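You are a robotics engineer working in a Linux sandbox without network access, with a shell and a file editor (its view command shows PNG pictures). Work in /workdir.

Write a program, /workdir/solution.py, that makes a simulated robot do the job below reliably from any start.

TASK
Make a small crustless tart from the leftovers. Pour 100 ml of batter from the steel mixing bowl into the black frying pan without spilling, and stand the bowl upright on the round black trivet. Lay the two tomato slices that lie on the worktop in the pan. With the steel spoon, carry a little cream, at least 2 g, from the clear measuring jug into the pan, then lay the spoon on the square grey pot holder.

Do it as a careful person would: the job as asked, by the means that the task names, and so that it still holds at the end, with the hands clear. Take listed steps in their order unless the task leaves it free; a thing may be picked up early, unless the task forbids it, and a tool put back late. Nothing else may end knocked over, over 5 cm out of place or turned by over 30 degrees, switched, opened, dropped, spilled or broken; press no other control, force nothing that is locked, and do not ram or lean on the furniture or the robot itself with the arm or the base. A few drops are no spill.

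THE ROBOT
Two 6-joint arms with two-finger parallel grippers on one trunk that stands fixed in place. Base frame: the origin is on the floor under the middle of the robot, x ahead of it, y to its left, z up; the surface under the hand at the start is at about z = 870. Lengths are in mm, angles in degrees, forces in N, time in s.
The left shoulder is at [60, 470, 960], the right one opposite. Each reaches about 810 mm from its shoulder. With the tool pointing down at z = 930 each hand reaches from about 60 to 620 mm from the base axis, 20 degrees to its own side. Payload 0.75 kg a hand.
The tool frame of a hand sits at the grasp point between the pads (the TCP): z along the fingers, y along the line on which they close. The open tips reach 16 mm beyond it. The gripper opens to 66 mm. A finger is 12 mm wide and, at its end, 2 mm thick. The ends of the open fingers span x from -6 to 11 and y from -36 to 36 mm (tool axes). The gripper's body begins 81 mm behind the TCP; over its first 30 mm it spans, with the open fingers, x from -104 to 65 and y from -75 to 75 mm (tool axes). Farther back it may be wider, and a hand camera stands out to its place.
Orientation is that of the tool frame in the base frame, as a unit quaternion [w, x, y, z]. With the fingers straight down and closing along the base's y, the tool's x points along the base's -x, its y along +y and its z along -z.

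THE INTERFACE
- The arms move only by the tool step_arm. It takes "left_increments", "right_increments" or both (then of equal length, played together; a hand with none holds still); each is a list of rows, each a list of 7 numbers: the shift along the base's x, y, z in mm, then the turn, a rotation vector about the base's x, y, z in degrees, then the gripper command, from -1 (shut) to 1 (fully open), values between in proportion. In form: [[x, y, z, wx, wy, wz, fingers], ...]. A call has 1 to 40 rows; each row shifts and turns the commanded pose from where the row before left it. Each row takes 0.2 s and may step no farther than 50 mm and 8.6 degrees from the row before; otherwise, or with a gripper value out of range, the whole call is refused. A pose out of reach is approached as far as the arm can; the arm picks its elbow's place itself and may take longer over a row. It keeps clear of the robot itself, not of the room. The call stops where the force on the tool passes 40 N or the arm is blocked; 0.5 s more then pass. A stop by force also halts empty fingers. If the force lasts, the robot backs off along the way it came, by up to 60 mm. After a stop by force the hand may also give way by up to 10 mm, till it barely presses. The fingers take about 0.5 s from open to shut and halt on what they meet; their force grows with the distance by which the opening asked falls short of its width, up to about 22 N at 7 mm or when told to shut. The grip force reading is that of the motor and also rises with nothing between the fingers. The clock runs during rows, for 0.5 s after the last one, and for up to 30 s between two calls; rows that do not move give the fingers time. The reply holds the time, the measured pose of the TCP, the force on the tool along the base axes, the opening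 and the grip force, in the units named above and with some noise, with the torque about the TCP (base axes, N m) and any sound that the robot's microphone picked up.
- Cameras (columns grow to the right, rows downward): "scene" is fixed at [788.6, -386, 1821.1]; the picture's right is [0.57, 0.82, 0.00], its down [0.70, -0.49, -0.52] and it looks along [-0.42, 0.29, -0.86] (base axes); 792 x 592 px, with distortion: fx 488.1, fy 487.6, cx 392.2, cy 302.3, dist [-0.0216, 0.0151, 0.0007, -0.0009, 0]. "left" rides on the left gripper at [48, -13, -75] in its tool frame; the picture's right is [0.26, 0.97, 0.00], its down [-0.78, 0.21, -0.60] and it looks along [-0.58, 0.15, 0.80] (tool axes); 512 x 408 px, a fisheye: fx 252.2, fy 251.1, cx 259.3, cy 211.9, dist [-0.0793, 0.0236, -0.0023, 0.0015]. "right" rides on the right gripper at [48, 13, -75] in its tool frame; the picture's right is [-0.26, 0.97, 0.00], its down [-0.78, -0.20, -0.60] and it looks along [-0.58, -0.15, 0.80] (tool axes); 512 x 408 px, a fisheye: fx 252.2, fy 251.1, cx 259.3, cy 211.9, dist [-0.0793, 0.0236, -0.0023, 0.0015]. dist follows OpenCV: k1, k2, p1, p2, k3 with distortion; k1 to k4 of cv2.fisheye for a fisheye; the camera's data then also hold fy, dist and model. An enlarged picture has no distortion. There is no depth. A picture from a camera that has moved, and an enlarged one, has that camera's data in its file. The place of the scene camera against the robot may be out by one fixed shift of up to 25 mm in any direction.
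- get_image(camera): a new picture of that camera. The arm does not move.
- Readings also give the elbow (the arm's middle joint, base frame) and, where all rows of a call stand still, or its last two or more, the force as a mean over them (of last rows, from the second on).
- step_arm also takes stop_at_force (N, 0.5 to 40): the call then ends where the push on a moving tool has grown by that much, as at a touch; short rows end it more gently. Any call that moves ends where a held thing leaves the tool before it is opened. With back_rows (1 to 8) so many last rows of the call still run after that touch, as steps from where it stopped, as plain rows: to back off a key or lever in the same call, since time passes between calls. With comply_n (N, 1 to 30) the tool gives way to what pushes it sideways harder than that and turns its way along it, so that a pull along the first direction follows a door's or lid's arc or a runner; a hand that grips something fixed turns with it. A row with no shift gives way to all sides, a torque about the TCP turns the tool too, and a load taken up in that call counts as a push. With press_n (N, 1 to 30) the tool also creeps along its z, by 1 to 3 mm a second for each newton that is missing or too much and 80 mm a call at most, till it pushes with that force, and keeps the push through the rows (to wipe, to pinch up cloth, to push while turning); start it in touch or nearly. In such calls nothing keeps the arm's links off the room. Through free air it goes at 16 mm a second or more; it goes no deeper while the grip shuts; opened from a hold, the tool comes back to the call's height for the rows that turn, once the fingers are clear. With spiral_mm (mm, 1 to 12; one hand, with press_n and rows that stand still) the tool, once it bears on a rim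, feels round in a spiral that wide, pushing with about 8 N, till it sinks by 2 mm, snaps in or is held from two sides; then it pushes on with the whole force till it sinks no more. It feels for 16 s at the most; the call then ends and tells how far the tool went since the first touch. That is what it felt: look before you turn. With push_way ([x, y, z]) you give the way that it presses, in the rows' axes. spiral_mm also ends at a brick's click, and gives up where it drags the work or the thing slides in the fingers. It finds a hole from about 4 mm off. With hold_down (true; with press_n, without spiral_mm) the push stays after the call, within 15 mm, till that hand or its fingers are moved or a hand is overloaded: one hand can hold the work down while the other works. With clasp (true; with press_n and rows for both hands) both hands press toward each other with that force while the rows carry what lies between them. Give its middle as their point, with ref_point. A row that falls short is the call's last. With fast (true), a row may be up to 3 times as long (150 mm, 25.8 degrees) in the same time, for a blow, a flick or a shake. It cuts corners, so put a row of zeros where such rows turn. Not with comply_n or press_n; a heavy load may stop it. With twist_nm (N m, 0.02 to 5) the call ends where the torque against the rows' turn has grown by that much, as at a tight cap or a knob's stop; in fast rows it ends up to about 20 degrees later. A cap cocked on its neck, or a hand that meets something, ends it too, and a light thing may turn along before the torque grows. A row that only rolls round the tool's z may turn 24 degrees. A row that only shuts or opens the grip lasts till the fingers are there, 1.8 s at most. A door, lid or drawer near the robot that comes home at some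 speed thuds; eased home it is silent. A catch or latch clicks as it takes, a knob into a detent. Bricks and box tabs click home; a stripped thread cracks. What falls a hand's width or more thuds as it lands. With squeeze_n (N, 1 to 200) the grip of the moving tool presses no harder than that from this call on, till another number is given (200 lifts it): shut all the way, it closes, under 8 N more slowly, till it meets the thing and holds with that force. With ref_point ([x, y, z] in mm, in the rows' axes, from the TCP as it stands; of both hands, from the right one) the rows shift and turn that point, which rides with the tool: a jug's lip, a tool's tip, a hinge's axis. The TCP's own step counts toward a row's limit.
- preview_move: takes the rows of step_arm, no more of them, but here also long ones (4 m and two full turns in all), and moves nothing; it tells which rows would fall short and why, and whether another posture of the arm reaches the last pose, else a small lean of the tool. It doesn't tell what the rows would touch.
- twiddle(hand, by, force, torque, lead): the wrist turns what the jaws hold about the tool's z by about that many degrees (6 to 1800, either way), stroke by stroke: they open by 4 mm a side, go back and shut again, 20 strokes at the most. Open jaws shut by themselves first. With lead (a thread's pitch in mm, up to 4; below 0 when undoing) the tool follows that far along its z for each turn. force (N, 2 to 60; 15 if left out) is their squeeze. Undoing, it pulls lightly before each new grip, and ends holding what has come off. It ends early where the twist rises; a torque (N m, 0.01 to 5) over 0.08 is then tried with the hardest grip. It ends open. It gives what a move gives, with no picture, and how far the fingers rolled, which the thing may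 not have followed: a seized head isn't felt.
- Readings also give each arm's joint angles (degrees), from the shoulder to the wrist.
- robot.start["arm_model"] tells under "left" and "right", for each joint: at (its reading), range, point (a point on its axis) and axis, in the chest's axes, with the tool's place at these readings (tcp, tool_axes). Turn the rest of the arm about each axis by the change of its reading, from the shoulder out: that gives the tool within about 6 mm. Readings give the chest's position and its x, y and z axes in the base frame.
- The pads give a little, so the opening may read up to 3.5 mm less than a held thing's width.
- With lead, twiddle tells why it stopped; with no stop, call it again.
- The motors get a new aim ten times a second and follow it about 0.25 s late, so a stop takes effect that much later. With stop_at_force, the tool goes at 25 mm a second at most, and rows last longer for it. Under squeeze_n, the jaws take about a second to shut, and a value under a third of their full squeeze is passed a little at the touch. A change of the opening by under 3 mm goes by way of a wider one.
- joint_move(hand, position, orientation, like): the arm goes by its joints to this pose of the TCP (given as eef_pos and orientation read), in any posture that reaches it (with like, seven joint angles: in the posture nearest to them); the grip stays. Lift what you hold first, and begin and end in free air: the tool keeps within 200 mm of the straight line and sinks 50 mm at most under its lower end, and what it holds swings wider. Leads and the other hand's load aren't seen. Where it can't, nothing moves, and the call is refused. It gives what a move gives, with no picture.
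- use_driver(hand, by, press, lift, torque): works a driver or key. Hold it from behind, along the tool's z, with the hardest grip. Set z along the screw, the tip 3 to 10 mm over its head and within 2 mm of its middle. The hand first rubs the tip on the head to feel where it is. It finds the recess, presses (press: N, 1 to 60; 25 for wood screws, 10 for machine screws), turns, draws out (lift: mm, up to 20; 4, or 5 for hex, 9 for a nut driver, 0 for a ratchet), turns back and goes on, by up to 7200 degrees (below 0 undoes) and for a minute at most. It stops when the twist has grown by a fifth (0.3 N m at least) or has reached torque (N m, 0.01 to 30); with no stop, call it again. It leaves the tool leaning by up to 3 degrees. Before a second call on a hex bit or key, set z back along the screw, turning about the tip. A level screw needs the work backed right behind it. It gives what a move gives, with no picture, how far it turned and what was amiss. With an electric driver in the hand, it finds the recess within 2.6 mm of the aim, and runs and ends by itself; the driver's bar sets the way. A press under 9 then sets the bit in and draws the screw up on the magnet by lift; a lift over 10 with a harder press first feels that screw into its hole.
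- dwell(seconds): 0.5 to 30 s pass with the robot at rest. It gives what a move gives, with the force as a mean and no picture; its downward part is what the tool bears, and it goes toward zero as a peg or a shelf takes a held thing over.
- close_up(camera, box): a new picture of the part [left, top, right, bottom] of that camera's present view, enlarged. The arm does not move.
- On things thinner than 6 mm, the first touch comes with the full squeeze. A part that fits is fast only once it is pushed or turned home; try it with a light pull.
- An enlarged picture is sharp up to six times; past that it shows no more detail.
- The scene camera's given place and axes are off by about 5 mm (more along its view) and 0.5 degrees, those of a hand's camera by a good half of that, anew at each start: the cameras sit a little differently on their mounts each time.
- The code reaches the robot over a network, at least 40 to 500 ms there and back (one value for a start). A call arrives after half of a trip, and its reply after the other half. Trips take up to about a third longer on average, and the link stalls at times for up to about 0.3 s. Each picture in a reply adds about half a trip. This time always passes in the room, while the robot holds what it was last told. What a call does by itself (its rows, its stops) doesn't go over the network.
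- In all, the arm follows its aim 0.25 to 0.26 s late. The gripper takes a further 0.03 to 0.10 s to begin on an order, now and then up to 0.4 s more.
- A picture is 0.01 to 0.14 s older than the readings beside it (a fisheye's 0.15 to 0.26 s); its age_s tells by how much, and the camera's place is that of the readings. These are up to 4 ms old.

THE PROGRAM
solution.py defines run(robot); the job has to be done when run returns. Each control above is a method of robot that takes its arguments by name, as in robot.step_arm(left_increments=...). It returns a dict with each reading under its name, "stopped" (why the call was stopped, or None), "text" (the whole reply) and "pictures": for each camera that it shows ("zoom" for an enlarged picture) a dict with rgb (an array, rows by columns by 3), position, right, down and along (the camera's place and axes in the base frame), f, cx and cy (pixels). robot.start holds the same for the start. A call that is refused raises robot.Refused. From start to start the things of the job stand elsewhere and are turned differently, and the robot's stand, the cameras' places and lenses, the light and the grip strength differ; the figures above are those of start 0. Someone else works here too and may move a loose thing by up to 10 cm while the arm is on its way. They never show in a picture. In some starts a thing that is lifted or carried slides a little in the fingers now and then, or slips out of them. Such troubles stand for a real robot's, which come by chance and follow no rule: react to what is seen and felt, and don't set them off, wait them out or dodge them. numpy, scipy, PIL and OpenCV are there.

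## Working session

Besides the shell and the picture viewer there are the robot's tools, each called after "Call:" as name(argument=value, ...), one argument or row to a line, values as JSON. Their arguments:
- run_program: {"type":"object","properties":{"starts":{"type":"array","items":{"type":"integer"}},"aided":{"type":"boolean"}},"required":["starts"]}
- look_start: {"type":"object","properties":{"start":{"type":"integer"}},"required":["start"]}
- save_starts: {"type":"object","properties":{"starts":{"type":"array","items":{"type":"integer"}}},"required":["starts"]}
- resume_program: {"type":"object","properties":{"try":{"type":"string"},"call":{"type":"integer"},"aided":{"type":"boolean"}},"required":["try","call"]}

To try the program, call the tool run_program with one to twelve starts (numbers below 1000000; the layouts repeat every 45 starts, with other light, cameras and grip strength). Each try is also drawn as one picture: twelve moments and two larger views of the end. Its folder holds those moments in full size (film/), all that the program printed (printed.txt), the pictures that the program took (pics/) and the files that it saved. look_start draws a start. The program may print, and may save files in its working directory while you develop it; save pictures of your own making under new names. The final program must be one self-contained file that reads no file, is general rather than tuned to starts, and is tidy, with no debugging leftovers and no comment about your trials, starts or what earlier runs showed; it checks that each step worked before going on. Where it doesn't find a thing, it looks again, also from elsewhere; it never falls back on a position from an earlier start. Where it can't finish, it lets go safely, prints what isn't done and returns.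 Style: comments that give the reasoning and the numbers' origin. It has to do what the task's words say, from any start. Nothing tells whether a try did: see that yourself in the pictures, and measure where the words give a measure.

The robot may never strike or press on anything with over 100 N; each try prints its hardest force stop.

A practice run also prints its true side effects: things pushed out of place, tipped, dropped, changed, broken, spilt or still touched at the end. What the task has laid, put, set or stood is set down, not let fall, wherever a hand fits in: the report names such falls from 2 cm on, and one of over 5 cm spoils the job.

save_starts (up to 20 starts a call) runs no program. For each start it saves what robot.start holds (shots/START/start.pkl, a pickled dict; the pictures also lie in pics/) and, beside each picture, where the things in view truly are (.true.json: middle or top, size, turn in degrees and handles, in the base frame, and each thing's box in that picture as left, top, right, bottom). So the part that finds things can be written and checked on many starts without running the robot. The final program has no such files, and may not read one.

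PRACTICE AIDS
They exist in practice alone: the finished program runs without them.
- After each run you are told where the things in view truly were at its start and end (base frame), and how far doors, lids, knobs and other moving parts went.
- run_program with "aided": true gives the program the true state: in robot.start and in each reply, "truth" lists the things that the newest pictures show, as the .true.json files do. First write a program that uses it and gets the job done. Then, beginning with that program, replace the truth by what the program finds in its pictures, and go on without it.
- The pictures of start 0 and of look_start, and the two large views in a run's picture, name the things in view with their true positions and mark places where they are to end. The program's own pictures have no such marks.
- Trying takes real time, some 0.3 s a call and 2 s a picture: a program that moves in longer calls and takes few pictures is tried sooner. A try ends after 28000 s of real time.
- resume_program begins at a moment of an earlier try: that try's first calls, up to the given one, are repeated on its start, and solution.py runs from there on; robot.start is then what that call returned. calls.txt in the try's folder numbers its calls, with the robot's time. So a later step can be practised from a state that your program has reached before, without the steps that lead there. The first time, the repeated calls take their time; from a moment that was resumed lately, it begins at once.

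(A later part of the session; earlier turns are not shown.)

```bash
cd /workdir; ls; wc -l part/*.py; cat runs/045_start185/log.txt | cut -c1-220 | head -300
```

```text
ba1.py
ba2.py
build.py
d2.py
d3.py
dev.py
dry.py
dv
e1.py
e2.py
e3.py
ed.py
exp
fastik.py
g.pkl
ik2.py
last.py
log.txt
mk.py
mont.py
old
part
pics
pool1.py
pose_true.py
replay.py
runs
shots
side.py
solution.py
src
start0
t1.py
t10.py
t11.py
t12.py
t13.py
t14.py
t15.py
t16.py
t17.py
t18.py
t19.py
t2.py
t20.py
t21.py
t22.py
t23.py
t24.py
t25.py
t26.py
t27.py
t28.py
t29.py
t3.py
t30.py
t31.py
t32.py
t33.py
t34.py
t35.py
t4.py
t5.py
t6.py
t7.py
t8.py
t9.py
tab.py
v
  173 part/a_geom.py
  281 part/b_arm.py
  117 part/c_view.py
  350 part/d_things.py
  174 part/e_calib.py
  514 part/f_job.py
 1609 total
#1 t3.8/8 survey/park/swing r15 [ 60. -218.7 1124. ] lag 0,-1,-4 F 1,9,8 w66.0
#2 t7.8/18 survey/park/swing l15 [ 59.4 219.9 1124.1] lag 0,0,-4 F 2,-12,10 w66.0
#3 t10.3/25 survey/look_round/swing r8 [ 308.2 -260. 1202.2] lag 4,2,-2 F -6,-5,-9 w66.0
#4 t11.6/28 survey/look_round/look/wait [0.5]
#5 t/30 survey/look_round/look ['right']
#6 t14.0/35 survey/look_round/swing r6 [ 417.7 -302.3 1113.1] lag 5,1,-3 F -11,-4,-8 w66.0
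#7 t15.3/39 survey/look_round/look/wait [0.5]
#8 t/42 survey/look_round/look ['right']
#9 t19.0/47 survey/look_round/swing r12 [ 451.8 -328.8 1132.8] lag 3,2,-3 F -14,0,-8 w66.0
#10 t20.3/50 survey/look_round/look/wait [0.5]
#11 t/54 survey/look_round/look ['right']
#12 t23.1/60 survey/look_round/swing r8 [ 506.8 -214.1 1101.6] lag 3,4,-2 F -17,-8,-9 w66.0
#13 t24.4/63 survey/look_round/look/wait [0.5]
#14 t/66 survey/look_round/look ['right']
#15 t29.3/78 survey/look_round/swing r18 [ 444.2 -88.4 1087.6] lag -2,0,12 F 15,14,7 w66.0
#16 t30.6/82 survey/look_round/look/wait [0.5]
#17 t/84 survey/look_round/look ['right']
#18 t33.1/89 survey/look_round/swing r6 [ 250.2 -57.9 1122.2] lag 0,-4,8 F 4,17,6 w66.0
#19 t34.4/92 survey/look_round/look/wait [0.5]
#20 t/95 survey/look_round/look ['right']
#21 t38.0/103 survey/look_round/park/swing r12 [ 61.1 -217.8 1124. ] lag -1,-2,-4 F 1,10,6 w66.0
#22 t40.4/109 survey/look_round/swing l8 [ 308. 261.8 1202.8] lag 5,-4,-3 F -8,6,-11 w66.0
#23 t41.7/113 survey/look_round/look/wait [0.5]
#24 t/117 survey/look_round/look ['left']
#25 t44.2/122 survey/look_round/swing l6 [ 416.6 303.1 1113.3] lag 6,-2,-3 F -13,6,-8 w66.0
#26 t45.5/124 survey/look_round/look/wait [0.5]
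#27 t/128 survey/look_round/look ['left']
#28 t49.1/133 survey/look_round/swing l12 [ 453. 328.8 1132. ] lag 2,-2,-2 F -17,-1,-10 w66.0
#29 t50.4/136 survey/look_round/look/wait [0.5]
#30 t/139 survey/look_round/look ['left']
#31 t53.2/146 survey/look_round/swing l8 [ 507.3 214.6 1101.5] lag 3,-5,-2 F -20,8,-12 w66.0
#32 t54.5/149 survey/look_round/look/wait [0.5]
#33 t/153 survey/look_round/look ['left']
#34 t59.4/164 survey/look_round/swing l18 [ 444.1 87.8 1083.4] lag -2,0,17 F 21,-19,10 w66.0
#35 t60.6/167 survey/look_round/look/wait [0.5]
#36 t/170 survey/look_round/look ['left']
#37 t63.1/174 survey/look_round/swing l6 [ 249. 58.3 1122.9] lag 1,4,7 F 4,-19,7 w66.0
#38 t64.4/176 survey/look_round/look/wait [0.5]
#39 t/180 survey/look_round/look ['left']
#40 t68.1/186 survey/look_round/park/swing l12 [ 61.6 216.9 1124. ] lag -2,3,-4 F 2,-12,8 w66.0
#41 t/188 survey/look ['scene']
FIND bowl v1 0.44 [ 324.4 -350.2] g0.1
FIND pan v1 0.59 [469.5 -17.4] g0.1
FIND trivet v1 0.35 [ 640.2 -280.1] g0.0
FIND jug v1 0.71 [413.3 247.4] g0.0
FIND slice v1 0.96 [266.6 19.3] g-1.2
FIND slice v1 0.95 [276.4 -99.9] g2.7
CALIB 0.80 marks 6 [20.7 5.9 -1.8 -0.6 -0.1 -0.1] [ 0.8 -0.1 0.2 0.2 -2.8 2.1] [-0.4 0.3 -0.2 -1.3 1.3 2.6]
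FIND bowl v13 0.44 [ 347.8 -353.1] g0.0
FIND pan v13 0.60 [493.8 -25.4] g-0.0
FIND trivet v13 0.34 [ 662.3 -284.2] g-0.0
FIND jug v13 0.60 [440.3 233.9] g0.0
HANDLE -90/None
FIND slice v13 0.77 [293.4 11.4] g-0.0
FIND slice v13 0.88 [ 302.8 -106.4] g-0.1
FIND holder v13 0.51 [343.5 479. ] g-0.0
FIND spoon v13 0.11 [344.3 148.3] g0.0
#42 t/201 pour_batter/take_bowl/locate/look ['scene'] cpu3.5
FIND bowl v1 0.54 [ 347.5 -352.8] g0.0
#43 t73.8/203 pour_batter/take_bowl/approach/grip r1 [ 55.2 -212.7 1125.2] lag 1,2,-4 F 1,4,1 w60.0
#44 t79.4/214 pour_batter/take_bowl/approach/travel/swing r24 [ 232.9 -399.6 1086.5] lag 2,1,-6 F 6,3,8 w60.0
#45 t81.0/218 pour_batter/take_bowl/approach/travel/settle r4 [ 234. -400.9 1030.6] lag 1,2,-8 F 7,3,6 w60.0
#46 t81.9/220 pour_batter/take_bowl/approach/travel/settle r1 [ 234.6 -399.5 1023.1] lag 0,3,-8 F 7,0,7 w60.0
#47 t/222 pour_batter/take_bowl/approach/locate/look ['scene']
#48 t83.7/225 pour_batter/take_bowl/approach/locate/look/wait [0.5]
#49 t/228 pour_batter/take_bowl/approach/locate/look ['right']
FIND bowl v2 0.48 [ 348.8 -353.1] g-0.1
#50 t85.4/231 pour_batter/take_bowl/settle r2 [ 240.7 -396.1 1001.8] lag 2,2,-11 F -3,0,6 w60.0
#51 t86.4/232 pour_batter/take_bowl/settle r1 [ 241.8 -396.9 998.2] lag 3,2,-10 F -2,0,5 w60.0
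#52 t88.4/235 pour_batter/take_bowl/settle r6 [ 256.5 -390.4 945.8] lag 3,2,-10 F -1,0,6 w60.0
#53 t89.6/238 pour_batter/take_bowl/take/grip r1 [ 256.6 -390.4 945.1] lag 3,2,-9 F -1,-1,8 w18.0
#54 t90.8/240 pour_batter/take_bowl/take/grip r1 [ 256.4 -390.6 944.2] lag 3,2,-9 F -2,-1,5 w11.7
#55 t93.4/245 pour_batter/take_bowl/shift r9 [ 253.2 -392.1 972.7] lag 7,3,3 F 3,2,-14 w11.6
#56 t95.8/251 pour_batter/take_bowl/settle r8 [ 252.1 -392.4 1031.2] lag 4,2,0 F -2,-2,-12 w11.6
#57 t96.8/254 pour_batter/take_bowl/settle r1 [ 253.5 -392. 1038.4] lag 4,2,3 F 3,0,-12 w11.6
#58 t/258 pour_batter/locate/look ['scene']
HELD bowl
FIND pan v1 0.63 [493.9 -24.6] g-0.1
#59 t99.5/265 pour_batter/swing l6 [ 276.2 226.1 1151.2] lag 1,-4,-1 F -7,6,-7 w66.0
#60 t106.1/284 pour_batter/gauge/settle r29 [ 461.4 -124.2 1031.8] lag 4,5,5 F -16,-13,-11 w11.6
#61 t109.9/295 pour_batter/gauge/wait [3]
#62 t/298 pour_batter/gauge/look ['right']
GAUGE 155.2 slip[ 1.8 0.3 -1.7 0.3 0.3 -0.7]
#63 t114.7/313 pour_batter/pour_portion r15 [ 533.2 -167. 1031.8] lag 1,-1,30 F 19,16,-1 w11.2
#64 t/318 pour_batter/pour_portion/locate/look ['scene']
HELD bowl
#65 t116.5/322 pour_batter/pour_portion/locate/look/wait [0.5]
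#66 t/324 pour_batter/pour_portion/locate/look ['left']
FIND pan v2 0.33 [491.5 -25. ] g0.0
#67 t118.0/328 pour_batter/pour_portion/settle r1 [ 532. -167.8 1032.7] lag 0,-1,29 F 19,16,-1 w11.2
#68 t119.4/331 pour_batter/pour_portion/settle r3 [ 527.5 -170.4 1056.8] lag 0,-1,33 F 3,1,-12 w11.2
#69 t/334 pour_batter/pour_portion/watch_bowl/look ['right']
WATCH tilt 38.8 slip[ 1.3 1.5 -1.4 1.7 -1.7 -2.8]
#70 t123.8/352 pour_batter/pour_portion/tip r16 [ 513.4 -159.4 1062.6] lag 0,-3,21 F 12,12,-2 w11.2
#71 t/360 pour_batter/pour_portion/tip/watch_bowl/look ['right']
WATCH tilt 54.3 slip[ 0.6 2.2 -1.2 2.8 -0.5 -3.4]
#72 t125.7/379 pour_batter/pour_portion/tip r3 [ 510.7 -159.1 1063.5] lag 0,-1,18 F 11,10,-1 w11.2
#73 t/385 pour_batter/pour_portion/tip/watch_bowl/look ['right']
WATCH tilt 56.4 slip[ 0.7 2.5 -1.1 3. -0.5 -3.6]
#74 t127.6/397 pour_batter/pour_portion/tip r3 [ 506.8 -157.1 1065.6] lag 1,-1,14 F 8,8,-1 w11.2
#75 t/402 pour_batter/pour_portion/tip/watch_bowl/look ['right']
WATCH tilt 61.3 slip[ 1.3 1.2 -1.4 0.6 -1.6 -3.6]
#76 t137.9/458 pour_batter/pour_portion/wait [9]
#77 t143.7/485 pour_batter/pour_portion/untip r25 [ 455.9 -123.6 1055.3] lag 2,-1,9 F 9,7,3 w11.2
POUR aim 59.3 got 61.4
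#78 t144.9/488 pour_batter/gauge/settle r2 [ 454.9 -127.8 1060.2] lag 4,4,4 F -16,-15,-11 w11.2
#79 t146.3/492 pour_batter/gauge/settle r3 [ 457.8 -122.9 1034.5] lag 5,3,4 F -13,-10,-8 w11.2
#80 t150.1/502 pour_batter/gauge/wait [3]
#81 t/504 pour_batter/gauge/look ['right']
GAUGE 44.7 slip[ 1.8 1.6 -2.4 1.8 -1.2 -2.4]
PRINT Poured 111 ml of batter.
#82 t152.1/509 stand_bowl r1 [ 459.6 -123.1 1029.9] lag 3,2,7 F 9,6,4 w11.2
#83 t/512 stand_bowl/locate/look ['scene']
HELD bowl
#84 t153.9/516 stand_bowl/locate/look/wait [0.5]
#85 t/519 stand_bowl/locate/look ['right']
#86 t155.7/523 stand_bowl/locate/look/wait [0.5]
#87 t/525 stand_bowl/locate/look ['left']
FIND trivet v3 0.43 [ 662.3 -284. ] g0.0
#88 t158.3/531 stand_bowl/park/swing l7 [ 61.6 217.2 1123.1] lag -2,3,-3 F 1,-12,7 w66.0
#89 t162.9/543 stand_bowl/settle r19 [ 565.8 -311.3 1030.2] lag 5,0,5 F -20,-7,-11 w11.2
#90 t/547 stand_bowl/moved/look ['scene']
HELD bowl
#91 t164.7/551 stand_bowl/moved/look/wait [0.5]
#92 t/554 stand_bowl/moved/look ['right']
FIND trivet v2 0.03 NO [ 697. -334.7] g-0.0
#93 t168.0/562 stand_bowl/touch_down/settle r10 [ 565.8 -311.8 979.2] lag 5,0,-1 F 2,1,3 w11.2
#94 t169.0/564 stand_bowl/touch_down/settle r1 [ 566.7 -315.9 971.8] lag 5,1,2 F -10,-2,-2 w11.2
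#95 t170.0/569 stand_bowl/touch_down/settle r1 [ 567. -315.9 971.6] lag 4,2,6 F 5,2,2 w11.2
#96 t171.0/571 stand_bowl/touch_down/settle r1 [ 566.2 -316.2 971.2] lag 5,3,9 F -10,-3,-7 w11.2
#97 t171.9/574 stand_bowl/touch_down/settle r1 [ 566.6 -315.7 971.5] lag 5,3,13 F 2,1,-4 w11.2
#98 t172.9/578 stand_bowl/touch_down/settle r1 [ 566.5 -314.5 971.7] lag 5,2,16 F -2,1,-5 w11.2
#99 t173.9/580 stand_bowl/touch_down/shift r1 [ 567.6 -314. 971.5] lag 4,2,12 F 14,4,2 w11.2
#100 t174.9/583 stand_bowl/touch_down/shift r1 [ 567.8 -314. 969.2] lag 3,1,11 F 12,4,2 w11.2
#101 t175.9/585 stand_bowl/touch_down/shift r1 [ 567.2 -315.2 965.2] lag 4,2,11 F 11,5,1 w11.2
#102 t176.9/588 stand_bowl/touch_down/shift r1 [ 566.8 -315.5 961.6] lag 4,2,10 F 11,4,2 w11.2
#103 t177.9/590 stand_bowl/touch_down/shift r1 [ 567.7 -315.1 960.8] lag 3,2,7 F 12,4,4 w11.2
#104 t178.9/592 stand_bowl/touch_down/relax r1 [ 567.3 -315.6 960.1] lag 0,0,4 F 16,6,4 w11.2
#105 t180.1/595 stand_bowl/release/grip r1 [ 565.8 -316.3 958.1] lag 2,1,6 F 13,4,2 w17.3
#106 t181.3/597 stand_bowl/release/grip r1 [ 564.5 -317. 957.7] lag 3,2,6 F 3,1,-1 w50.3
#107 t184.1/605 stand_bowl/shift r10 [ 538. -321.9 1050.9] lag 0,2,19 F 1,-1,-8 w50.3
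#108 t185.4/607 stand_bowl/look/wait [0.5]
#109 t/609 stand_bowl/look ['right']
#110 t/612 stand_bowl/bowl_on_trivet/look ['scene']
FIND bowl v2 0.61 [ 664.4 -282.8] g-0.1
#111 t187.4/615 stand_bowl/park/rise r1 [ 535.5 -322. 1076.4] lag 3,1,4 F -14,-4,-8 w50.3
#112 t192.4/624 stand_bowl/park/swing r21 [ 60.5 -217.3 1122.4] lag -1,-3,-2 F 1,11,6 w50.3
#113 t/626 lay_slice/locate/look ['scene']
FIND pan v1 0.55 [492.9 -24.7] g-0.0
#114 t/629 lay_slice/look ['scene']
FIND slice v1 0.00 NO [ 333. -184.] g0.0
#115 t/632 lay_slice/take_slice/locate/look ['scene']
FIND slice v1 0.95 [293.2 11.4] g0.1
#116 t195.1/634 lay_slice/take_slice/approach/grip r1 [ 59.1 -218.2 1122.4] lag 1,-2,-2 F 1,10,5 w66.0
#117 t198.5/639 lay_slice/take_slice/approach/travel/swing r12 [ 273.4 -1.2 1081.6] lag 6,3,-2 F -10,-20,-10 w66.0
#118 t200.9/643 lay_slice/take_slice/approach/travel/settle r8 [276. 0. 957.] lag 3,2,9 F 6,13,3 w66.0
#119 t202.1/646 lay_slice/take_slice/approach/travel/settle r2 [279.1 0.4 960.6] lag 3,3,15 F -3,-4,-7 w66.0
#120 t203.1/648 lay_slice/take_slice/approach/travel/settle r1 [279.8 0.9 963.2] lag 2,4,19 F 5,10,-2 w66.0
#121 t204.1/649 lay_slice/take_slice/approach/travel/settle r1 [278.2 2.1 965.4] lag 3,4,20 F 0,2,-7 w66.0
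#122 t/653 lay_slice/take_slice/approach/locate/look ['scene']
#123 t205.9/655 lay_slice/take_slice/approach/locate/look/wait [0.5]
#124 t/657 lay_slice/take_slice/approach/locate/look ['right']
FIND slice v2 0.70 [293.3 10.8] g-0.8
#125 t209.6/663 lay_slice/take_slice/touch_down/settle r12 [292. 12.2 926.7] lag 3,2,-6 F 1,2,6 w66.0
#126 t211.0/665 lay_slice/take_slice/touch_down/settle r3 [292.8 9.6 898.4] lag 4,3,-4 F 0,0,4 w66.0
#127 t212.0/667 lay_slice/take_slice/touch_down/settle r1 [292.5 9.1 897.6] lag 4,5,0 F -8,-17,-2 w66.0
#128 t213.0/668 lay_slice/take_slice/touch_down/settle r1 [293.3 10.2 899.5] lag 4,5,2 F -7,-15,-2 w66.0
#129 t214.0/670 lay_slice/take_slice/touch_down/shift r1 [293.7 10.8 898.5] lag 3,5,-1 F -6,-12,1 w66.0
#130 t215.0/671 lay_slice/take_slice/touch_down/shift r1 [294.5 12.6 896.6] lag 2,3,-3 F -1,-2,4 w66.0
#131 t216.0/673 lay_slice/take_slice/touch_down/shift r1 [293.7 11.2 891.5] lag 2,3,-2 F 2,4,5 w66.0
#132 t216.9/676 lay_slice/take_slice/touch_down/shift r1 [293.6 11. 888.7] lag 2,3,-3 F 3,4,5 w66.0
#133 t217.9/677 lay_slice/take_slice/touch_down/shift r1 [293.7 10.9 887.4] lag 2,3,-6 F 3,7,12 w66.0
#134 t218.9/680 lay_slice/take_slice/touch_down/shift r1 [293.7 10.9 887.4] lag 1,3,-10 F 2,7,17 w66.0
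#135 t220.1/682 lay_slice/take_slice/touch_down/relax r2 [292. 8.5 887.4] lag 3,5,3 F -5,-12,-2 w66.0
#136 t221.1/684 lay_slice/take_slice/take/grip r1 [291.7 8. 887.5] lag 3,6,3 F -6,-13,-1 w58.0
#137 t223.3/687 lay_slice/take_slice/take/grip r1 [291.8 8.3 887.6] lag 3,5,3 F -3,-6,1 w39.3
#138 t225.7/692 lay_slice/settle r8 [289.8 6.4 939.8] lag 3,5,20 F 0,0,-8 w39.3
#139 t227.1/695 lay_slice/settle r3 [290.4 8.6 960.4] lag 5,5,21 F -1,1,-6 w39.3
#140 t230.9/703 lay_slice/settle r15 [492.4 -76.8 979.7] lag 4,3,2 F -21,-17,-6 w39.3
#141 t232.0/706 lay_slice/settle r2 [493.5 -78. 967. ] lag 4,2,-5 F 2,2,6 w39.3
#142 t233.0/708 lay_slice/settle r1 [494.9 -79.8 960.3] lag 3,2,-5 F 3,2,6 w39.3
#143 t/710 lay_slice/locate/look ['scene']
HELD slice
#144 t234.8/713 lay_slice/locate/look/wait [0.5]
#145 t/715 lay_slice/locate/look ['right']
FIND pan v2 0.31 [493.5 -25.4] g0.0
#146 t238.1/721 lay_slice/touch_down/settle r10 [495.4 -79.9 906.6] lag 2,2,-5 F 2,2,6 w39.3
#147 t239.1/723 lay_slice/touch_down/shift r1 [494.7 -80.2 901.6] lag 2,3,-4 F 4,2,5 w39.3
#148 t240.1/726 lay_slice/touch_down/shift r1 [493.7 -79.4 897.4] lag 2,3,-4 F 3,2,4 w39.3
#149 t241.1/729 lay_slice/touch_down/shift r1 [493.8 -79. 893.6] lag 2,3,-4 F 2,2,5 w39.3
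#150 t242.1/733 lay_slice/touch_down/shift r1 [494.3 -78.7 892.5] lag 1,2,-7 F 5,2,8 w39.4
#151 t243.1/738 lay_slice/touch_down/shift r1 [494.7 -78.4 892.5] lag 0,2,-11 F 11,8,16 w39.4
#152 t244.3/742 lay_slice/touch_down/relax r2 [491.9 -80.1 894.7] lag 3,4,1 F -17,-14,-2 w39.3
#153 t245.5/746 lay_slice/release/grip r1 [491.7 -80.2 894.9] lag 3,4,0 F -17,-14,-3 w45.2
#154 t246.7/749 lay_slice/release/grip r1 [491.7 -80.2 895.2] lag 3,4,0 F -17,-15,-3 w51.3
#155 t249.1/758 lay_slice/shift r8 [485.7 -85.1 905.4] lag 6,3,24 F 0,1,-8 w51.3
#156 t250.9/762 lay_slice/shift r5 [489.1 -82.7 988.9] lag 3,0,16 F -8,-7,-8 w51.3
#157 t252.2/764 lay_slice/look/wait [0.5]
#158 t/766 lay_slice/look ['right']
#159 t254.4/769 lay_slice/park/rise r5 [ 453.1 -114.4 1058.6] lag -3,-2,21 F 1,2,-7 w51.3
#160 t258.0/775 lay_slice/park/swing r14 [ 62. -217.2 1124.3] lag -2,-3,-4 F 0,9,8 w51.3
#161 t/777 lay_slice/look ['scene']
FIND slice v2 0.42 [493.5 -77.4] g-3.8
FIND slice v2 0.00 NO [523.7 -83.5] g0.7
#162 t/779 lay_slice/locate/look ['scene']
FIND pan v1 0.42 [493.9 -24.2] g-0.1
#163 t/782 lay_slice/look ['scene']
FIND slice v1 0.88 [493. -79.2] g-4.9
FIND slice v1 0.00 NO [ 487.8 -120.3] g0.4
#164 t/784 lay_slice/take_slice/locate/look ['scene']
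FIND slice v1 0.97 [ 302.4 -106.2] g0.3
#165 t261.3/786 lay_slice/take_slice/approach/grip r1 [ 61.3 -218.7 1123. ] lag -1,-1,-3 F 0,9,8 w66.0
#166 t263.7/790 lay_slice/take_slice/approach/travel/swing r8 [ 289.5 -124.2 1082.7] lag 4,4,-3 F -8,-11,-5 w66.0
#167 t266.1/793 lay_slice/take_slice/approach/travel/settle r8 [ 291.2 -121.9 974.1] lag 2,1,-8 F 2,1,6 w66.0
#168 t267.1/796 lay_slice/take_slice/approach/travel/settle r1 [ 293.6 -120.7 966.6] lag 1,2,-8 F 2,2,6 w66.0
#169 t/798 lay_slice/take_slice/approach/locate/look ['scene']
#170 t268.9/802 lay_slice/take_slice/approach/locate/look/wait [0.5]
#171 t/803 lay_slice/take_slice/approach/locate/look ['right']
FIND slice v2 0.65 [ 302.8 -107.2] g-0.9
#172 t272.5/811 lay_slice/take_slice/touch_down/settle r12 [ 302.1 -107. 902.3] lag 2,1,-9 F 0,3,6 w66.0
#173 t273.5/813 lay_slice/take_slice/touch_down/shift r1 [ 302. -107.3 898.6] lag 3,1,-9 F 1,2,6 w66.0
#174 t274.5/816 lay_slice/take_slice/touch_down/shift r1 [ 302.4 -106.7 894.1] lag 2,0,-8 F 0,2,6 w66.0
#175 t275.5/818 lay_slice/take_slice/touch_down/shift r1 [ 302.5 -107.5 889.7] lag 2,1,-8 F 1,2,6 w66.0
#176 t276.5/821 lay_slice/take_slice/touch_down/shift r1 [ 302.7 -107.4 887.4] lag 2,0,-10 F 0,2,10 w66.0
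#177 t277.5/823 lay_slice/take_slice/touch_down/shift r1 [ 302.9 -107.3 887.4] lag 2,0,-14 F -2,1,20 w65.8
#178 t278.7/826 lay_slice/take_slice/touch_down/relax r2 [ 300.2 -111.2 887.2] lag 5,4,3 F -5,-6,-5 w66.0
#179 t280.6/831 lay_slice/take_slice/take/grip r1 [ 300.5 -110.9 887.6] lag 4,4,3 F 0,-1,-3 w60.0
#180 t282.6/836 lay_slice/take_slice/take/grip r1 [ 300.4 -111.1 888.4] lag 4,4,2 F -1,0,0 w47.1
#181 t285.0/844 lay_slice/settle r8 [ 298.3 -114. 948.2] lag 4,3,12 F 1,2,-9 w47.1
#182 t286.2/847 lay_slice/settle r2 [ 301.8 -111.7 962.4] lag 3,4,10 F 3,4,-5 w47.1
#183 t289.2/855 lay_slice/settle r11 [440. -22.2 974.1] lag 3,0,-1 F -16,-20,-6 w47.1
#184 t290.4/858 lay_slice/settle r2 [441.8 -24.5 965.1] lag 1,0,-6 F -2,-1,3 w47.1
#185 t291.4/861 lay_slice/settle r1 [440.9 -26.5 956.3] lag 0,1,-2 F -2,-3,2 w47.1
#186 t/864 lay_slice/locate/look ['scene']
HELD slice
#187 t293.1/867 lay_slice/locate/look/wait [0.5]
#188 t/869 lay_slice/locate/look ['right']
FIND pan v2 0.22 [493.5 -24.6] g0.0
#189 t296.4/878 lay_slice/touch_down/settle r10 [439.1 -27.4 906.2] lag 2,2,-6 F 4,3,5 w47.1
#190 t297.4/881 lay_slice/touch_down/shift r1 [438.8 -27.6 900.9] lag 2,3,-5 F -4,-6,3 w47.1
#191 t298.5/886 lay_slice/touch_down/shift r1 [439. -26.6 895.6] lag 3,3,-3 F -7,-9,2 w47.1
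#192 t299.5/889 lay_slice/touch_down/shift r1 [440. -25.5 893.3] lag 2,3,-5 F -3,-4,4 w47.1
#193 t300.5/895 lay_slice/touch_down/shift r1 [441.1 -24. 893. ] lag 1,2,-9 F 2,1,8 w47.1
#194 t301.7/901 lay_slice/touch_down/relax r2 [439.3 -26.1 894.6] lag 2,4,1 F -14,-17,-2 w47.1
#195 t303.1/908 lay_slice/release/grip r1 [439.9 -25.4 896.5] lag 2,3,-1 F -14,-18,-3 w53.0
#196 t304.2/913 lay_slice/release/grip r1 [439.8 -25.3 896.5] lag 2,3,-1 F -4,-6,2 w59.2
#197 t306.6/924 lay_slice/shift r8 [432.8 -30.3 906.2] lag 3,4,24 F 2,1,-8 w59.2
#198 t308.4/929 lay_slice/shift r5 [435.2 -26.8 999.1] lag 0,1,6 F -12,-14,-7 w59.2
#199 t309.7/933 lay_slice/look/wait [0.5]
#200 t/935 lay_slice/look ['right']
#201 t312.0/938 lay_slice/park/rise r5 [ 405.3 -62. 1064.5] lag -3,-5,15 F 14,17,6 w59.2
#202 t315.4/944 lay_slice/park/swing r13 [ 61.1 -215.4 1125.8] lag -1,-5,-6 F 0,9,8 w59.2
#203 t/947 lay_slice/look ['scene']
FIND slice v2 0.73 [446.2 -22.6] g0.4
FIND slice v2 0.55 [493.1 -77.6] g-3.6
#204 t/950 carry_cream/locate/look ['scene']
FIND pan v1 0.46 [493.8 -24.2] g-0.1
#205 t/952 carry_cream/take_spoon/locate/look ['scene']
FIND spoon v1 0.11 [342.7 147. ] g0.0
#206 t318.3/955 carry_cream/take_spoon/approach/grip l1 [ 59.3 222.7 1123.9] lag 1,-3,-4 F 2,4,-6 w36.0
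#207 t322.1/962 carry_cream/take_spoon/approach/travel/swing l15 [ 303.7 151.8 1081.4] lag 6,-5,-1 F -6,13,-6 w36.0
#208 t324.7/967 carry_cream/take_spoon/approach/travel/settle l9 [306.9 149.1 957.6] lag 2,-2,-7 F -1,-3,8 w36.0
#209 t325.7/970 carry_cream/take_spoon/approach/travel/settle l1 [308.1 149.2 947.6] lag 4,-4,-5 F -4,7,2 w36.0
#210 t326.7/972 carry_cream/take_spoon/approach/travel/settle l1 [308.6 148.7 948.3] lag 4,-5,-3 F -4,14,-3 w36.0
#211 t/975 carry_cream/take_spoon/approach/locate/look ['scene']
#212 t328.4/978 carry_cream/take_spoon/approach/locate/look/wait [0.5]
#213 t/981 carry_cream/take_spoon/approach/locate/look ['left']
FIND spoon v2 0.13 [342.8 148.3] g-0.0
#214 t330.7/986 carry_cream/take_spoon/settle l4 [332.9 147.5 927.2] lag 3,-2,-8 F -1,-3,7 w36.0
#215 t331.7/989 carry_cream/take_spoon/settle l1 [332.1 148.6 922.6] lag 2,-2,-7 F 0,-3,6 w36.0
#216 t333.9/996 carry_cream/take_spoon/touch_down/settle l7 [357.4 152.4 895.3] lag 6,-7,-1 F -8,12,3 w36.0
#217 t335.1/999 carry_cream/take_spoon/touch_down/settle l1 [361.7 147. 901.4] lag 5,-7,-1 F -6,12,1 w36.0
#218 t336.1/1003 carry_cream/take_spoon/touch_down/shift l1 [363.1 146.5 901.2] lag 3,-6,-5 F -3,4,6 w36.0
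#219 t337.1/1006 carry_cream/take_spoon/touch_down/shift l1 [362.7 145.7 899.3] lag 2,-5,-7 F 0,1,6 w36.0
#220 t338.1/1009 carry_cream/take_spoon/touch_down/shift l1 [362.8 145.1 895.7] lag 1,-3,-7 F 1,-3,8 w36.0
#221 t339.1/1012 carry_cream/take_spoon/touch_down/shift l1 [361. 146.1 892. ] lag 2,-3,-8 F 2,-4,6 w36.0
#222 t340.1/1014 carry_cream/take_spoon/touch_down/shift l1 [360.9 147.2 887.8] lag 2,-3,-7 F 1,-3,7 w36.0
#223 t341.0/1017 carry_cream/take_spoon/touch_down/shift l1 [361. 146.9 887.7] lag 2,-3,-11 F -2,-3,12 w36.4
#224 t342.2/1021 carry_cream/take_spoon/touch_down/relax l2 [359.5 148.2 887.6] lag 3,-4,3 F 2,0,-5 w36.4
#225 t343.4/1024 carry_cream/take_spoon/take/grip l1 [359.2 148.7 888. ] lag 3,-5,3 F 3,-1,-3 w18.4
#226 t344.6/1027 carry_cream/take_spoon/take/grip l1 [358.8 148.6 887.8] lag 4,-4,3 F 0,-3,1 w5.6
#227 t346.4/1033 carry_cream/take_spoon/shift l5 [334.3 148.8 887.9] lag 0,-3,2 F 9,-13,0 w5.4
#228 t348.2/1038 carry_cream/take_spoon/shift l5 [307.5 149.5 887.7] lag -1,-3,1 F 8,-13,0 w5.4
#229 t350.0/1042 carry_cream/take_spoon/shift l5 [279.6 150.8 888.2] lag -1,-3,-1 F 7,-13,0 w5.4
#230 t351.8/1047 carry_cream/take_spoon/shift l5 [252.2 152.4 887.8] lag -2,-3,-1 F 6,-12,0 w5.4
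#231 t356.0/1056 carry_cream/take_spoon/rise l17 [ 250. 154. 1069.5] lag 2,-2,11 F 2,-1,-11 w5.4
#232 t359.4/1063 carry_cream/pass_spoon/ease l13 [ 276.9 113. 1090.7] lag 3,-3,-1 F -6,20,-11 w5.4
#233 t360.4/1065 carry_cream/pass_spoon/settle l1 [ 277.1 113.1 1090.8] lag 3,-3,-1 F -5,12,-7 w5.4
#234 t362.9/1069 carry_cream/pass_spoon/grip r1 [ 59.7 -219.5 1125.5] lag 0,-1,-6 F 2,-2,-6 w44.0
#235 t366.6/1077 carry_cream/pass_spoon/swing r15 [ 268.7 -103.3 1231. ] lag 1,-4,0 F 4,8,6 w43.5
#236 t368.5/1081 carry_cream/pass_spoon/swing r0 [ 268. -109.1 1356.4] lag -1,-4,-125 F 7,8,6 w43.5
#237 t371.7/1087 carry_cream/pass_spoon/swing r12 [ 100.3 -17.9 1122.8] lag -2,1,6 F 5,-11,-2 w43.5
#238 t/1090 carry_cream/pass_spoon/check_spoon/look ['scene']
HELD spoon
#239 t/1093 carry_cream/pass_spoon/check_spoon/look ['left']
#240 t/1096 carry_cream/pass_spoon/check_spoon/look ['right']
TRACK 0.30 [ 3.8 -0.7 0.6 -0. -2.3 0.3]
#241 t375.4/1103 carry_cream/pass_spoon/settle r6 [ 134.9 12.2 1103. ] lag 0,2,8 F 1,-13,-2 w43.5
#242 t376.4/1105 carry_cream/pass_spoon/settle r1 [ 134.2 15. 1107.7] lag 0,1,12 F 0,-11,-3 w43.5
#243 t377.4/1108 carry_cream/pass_spoon/settle r1 [ 134.1 15.9 1109.2] lag 0,-1,14 F 0,-8,-4 w43.5
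```

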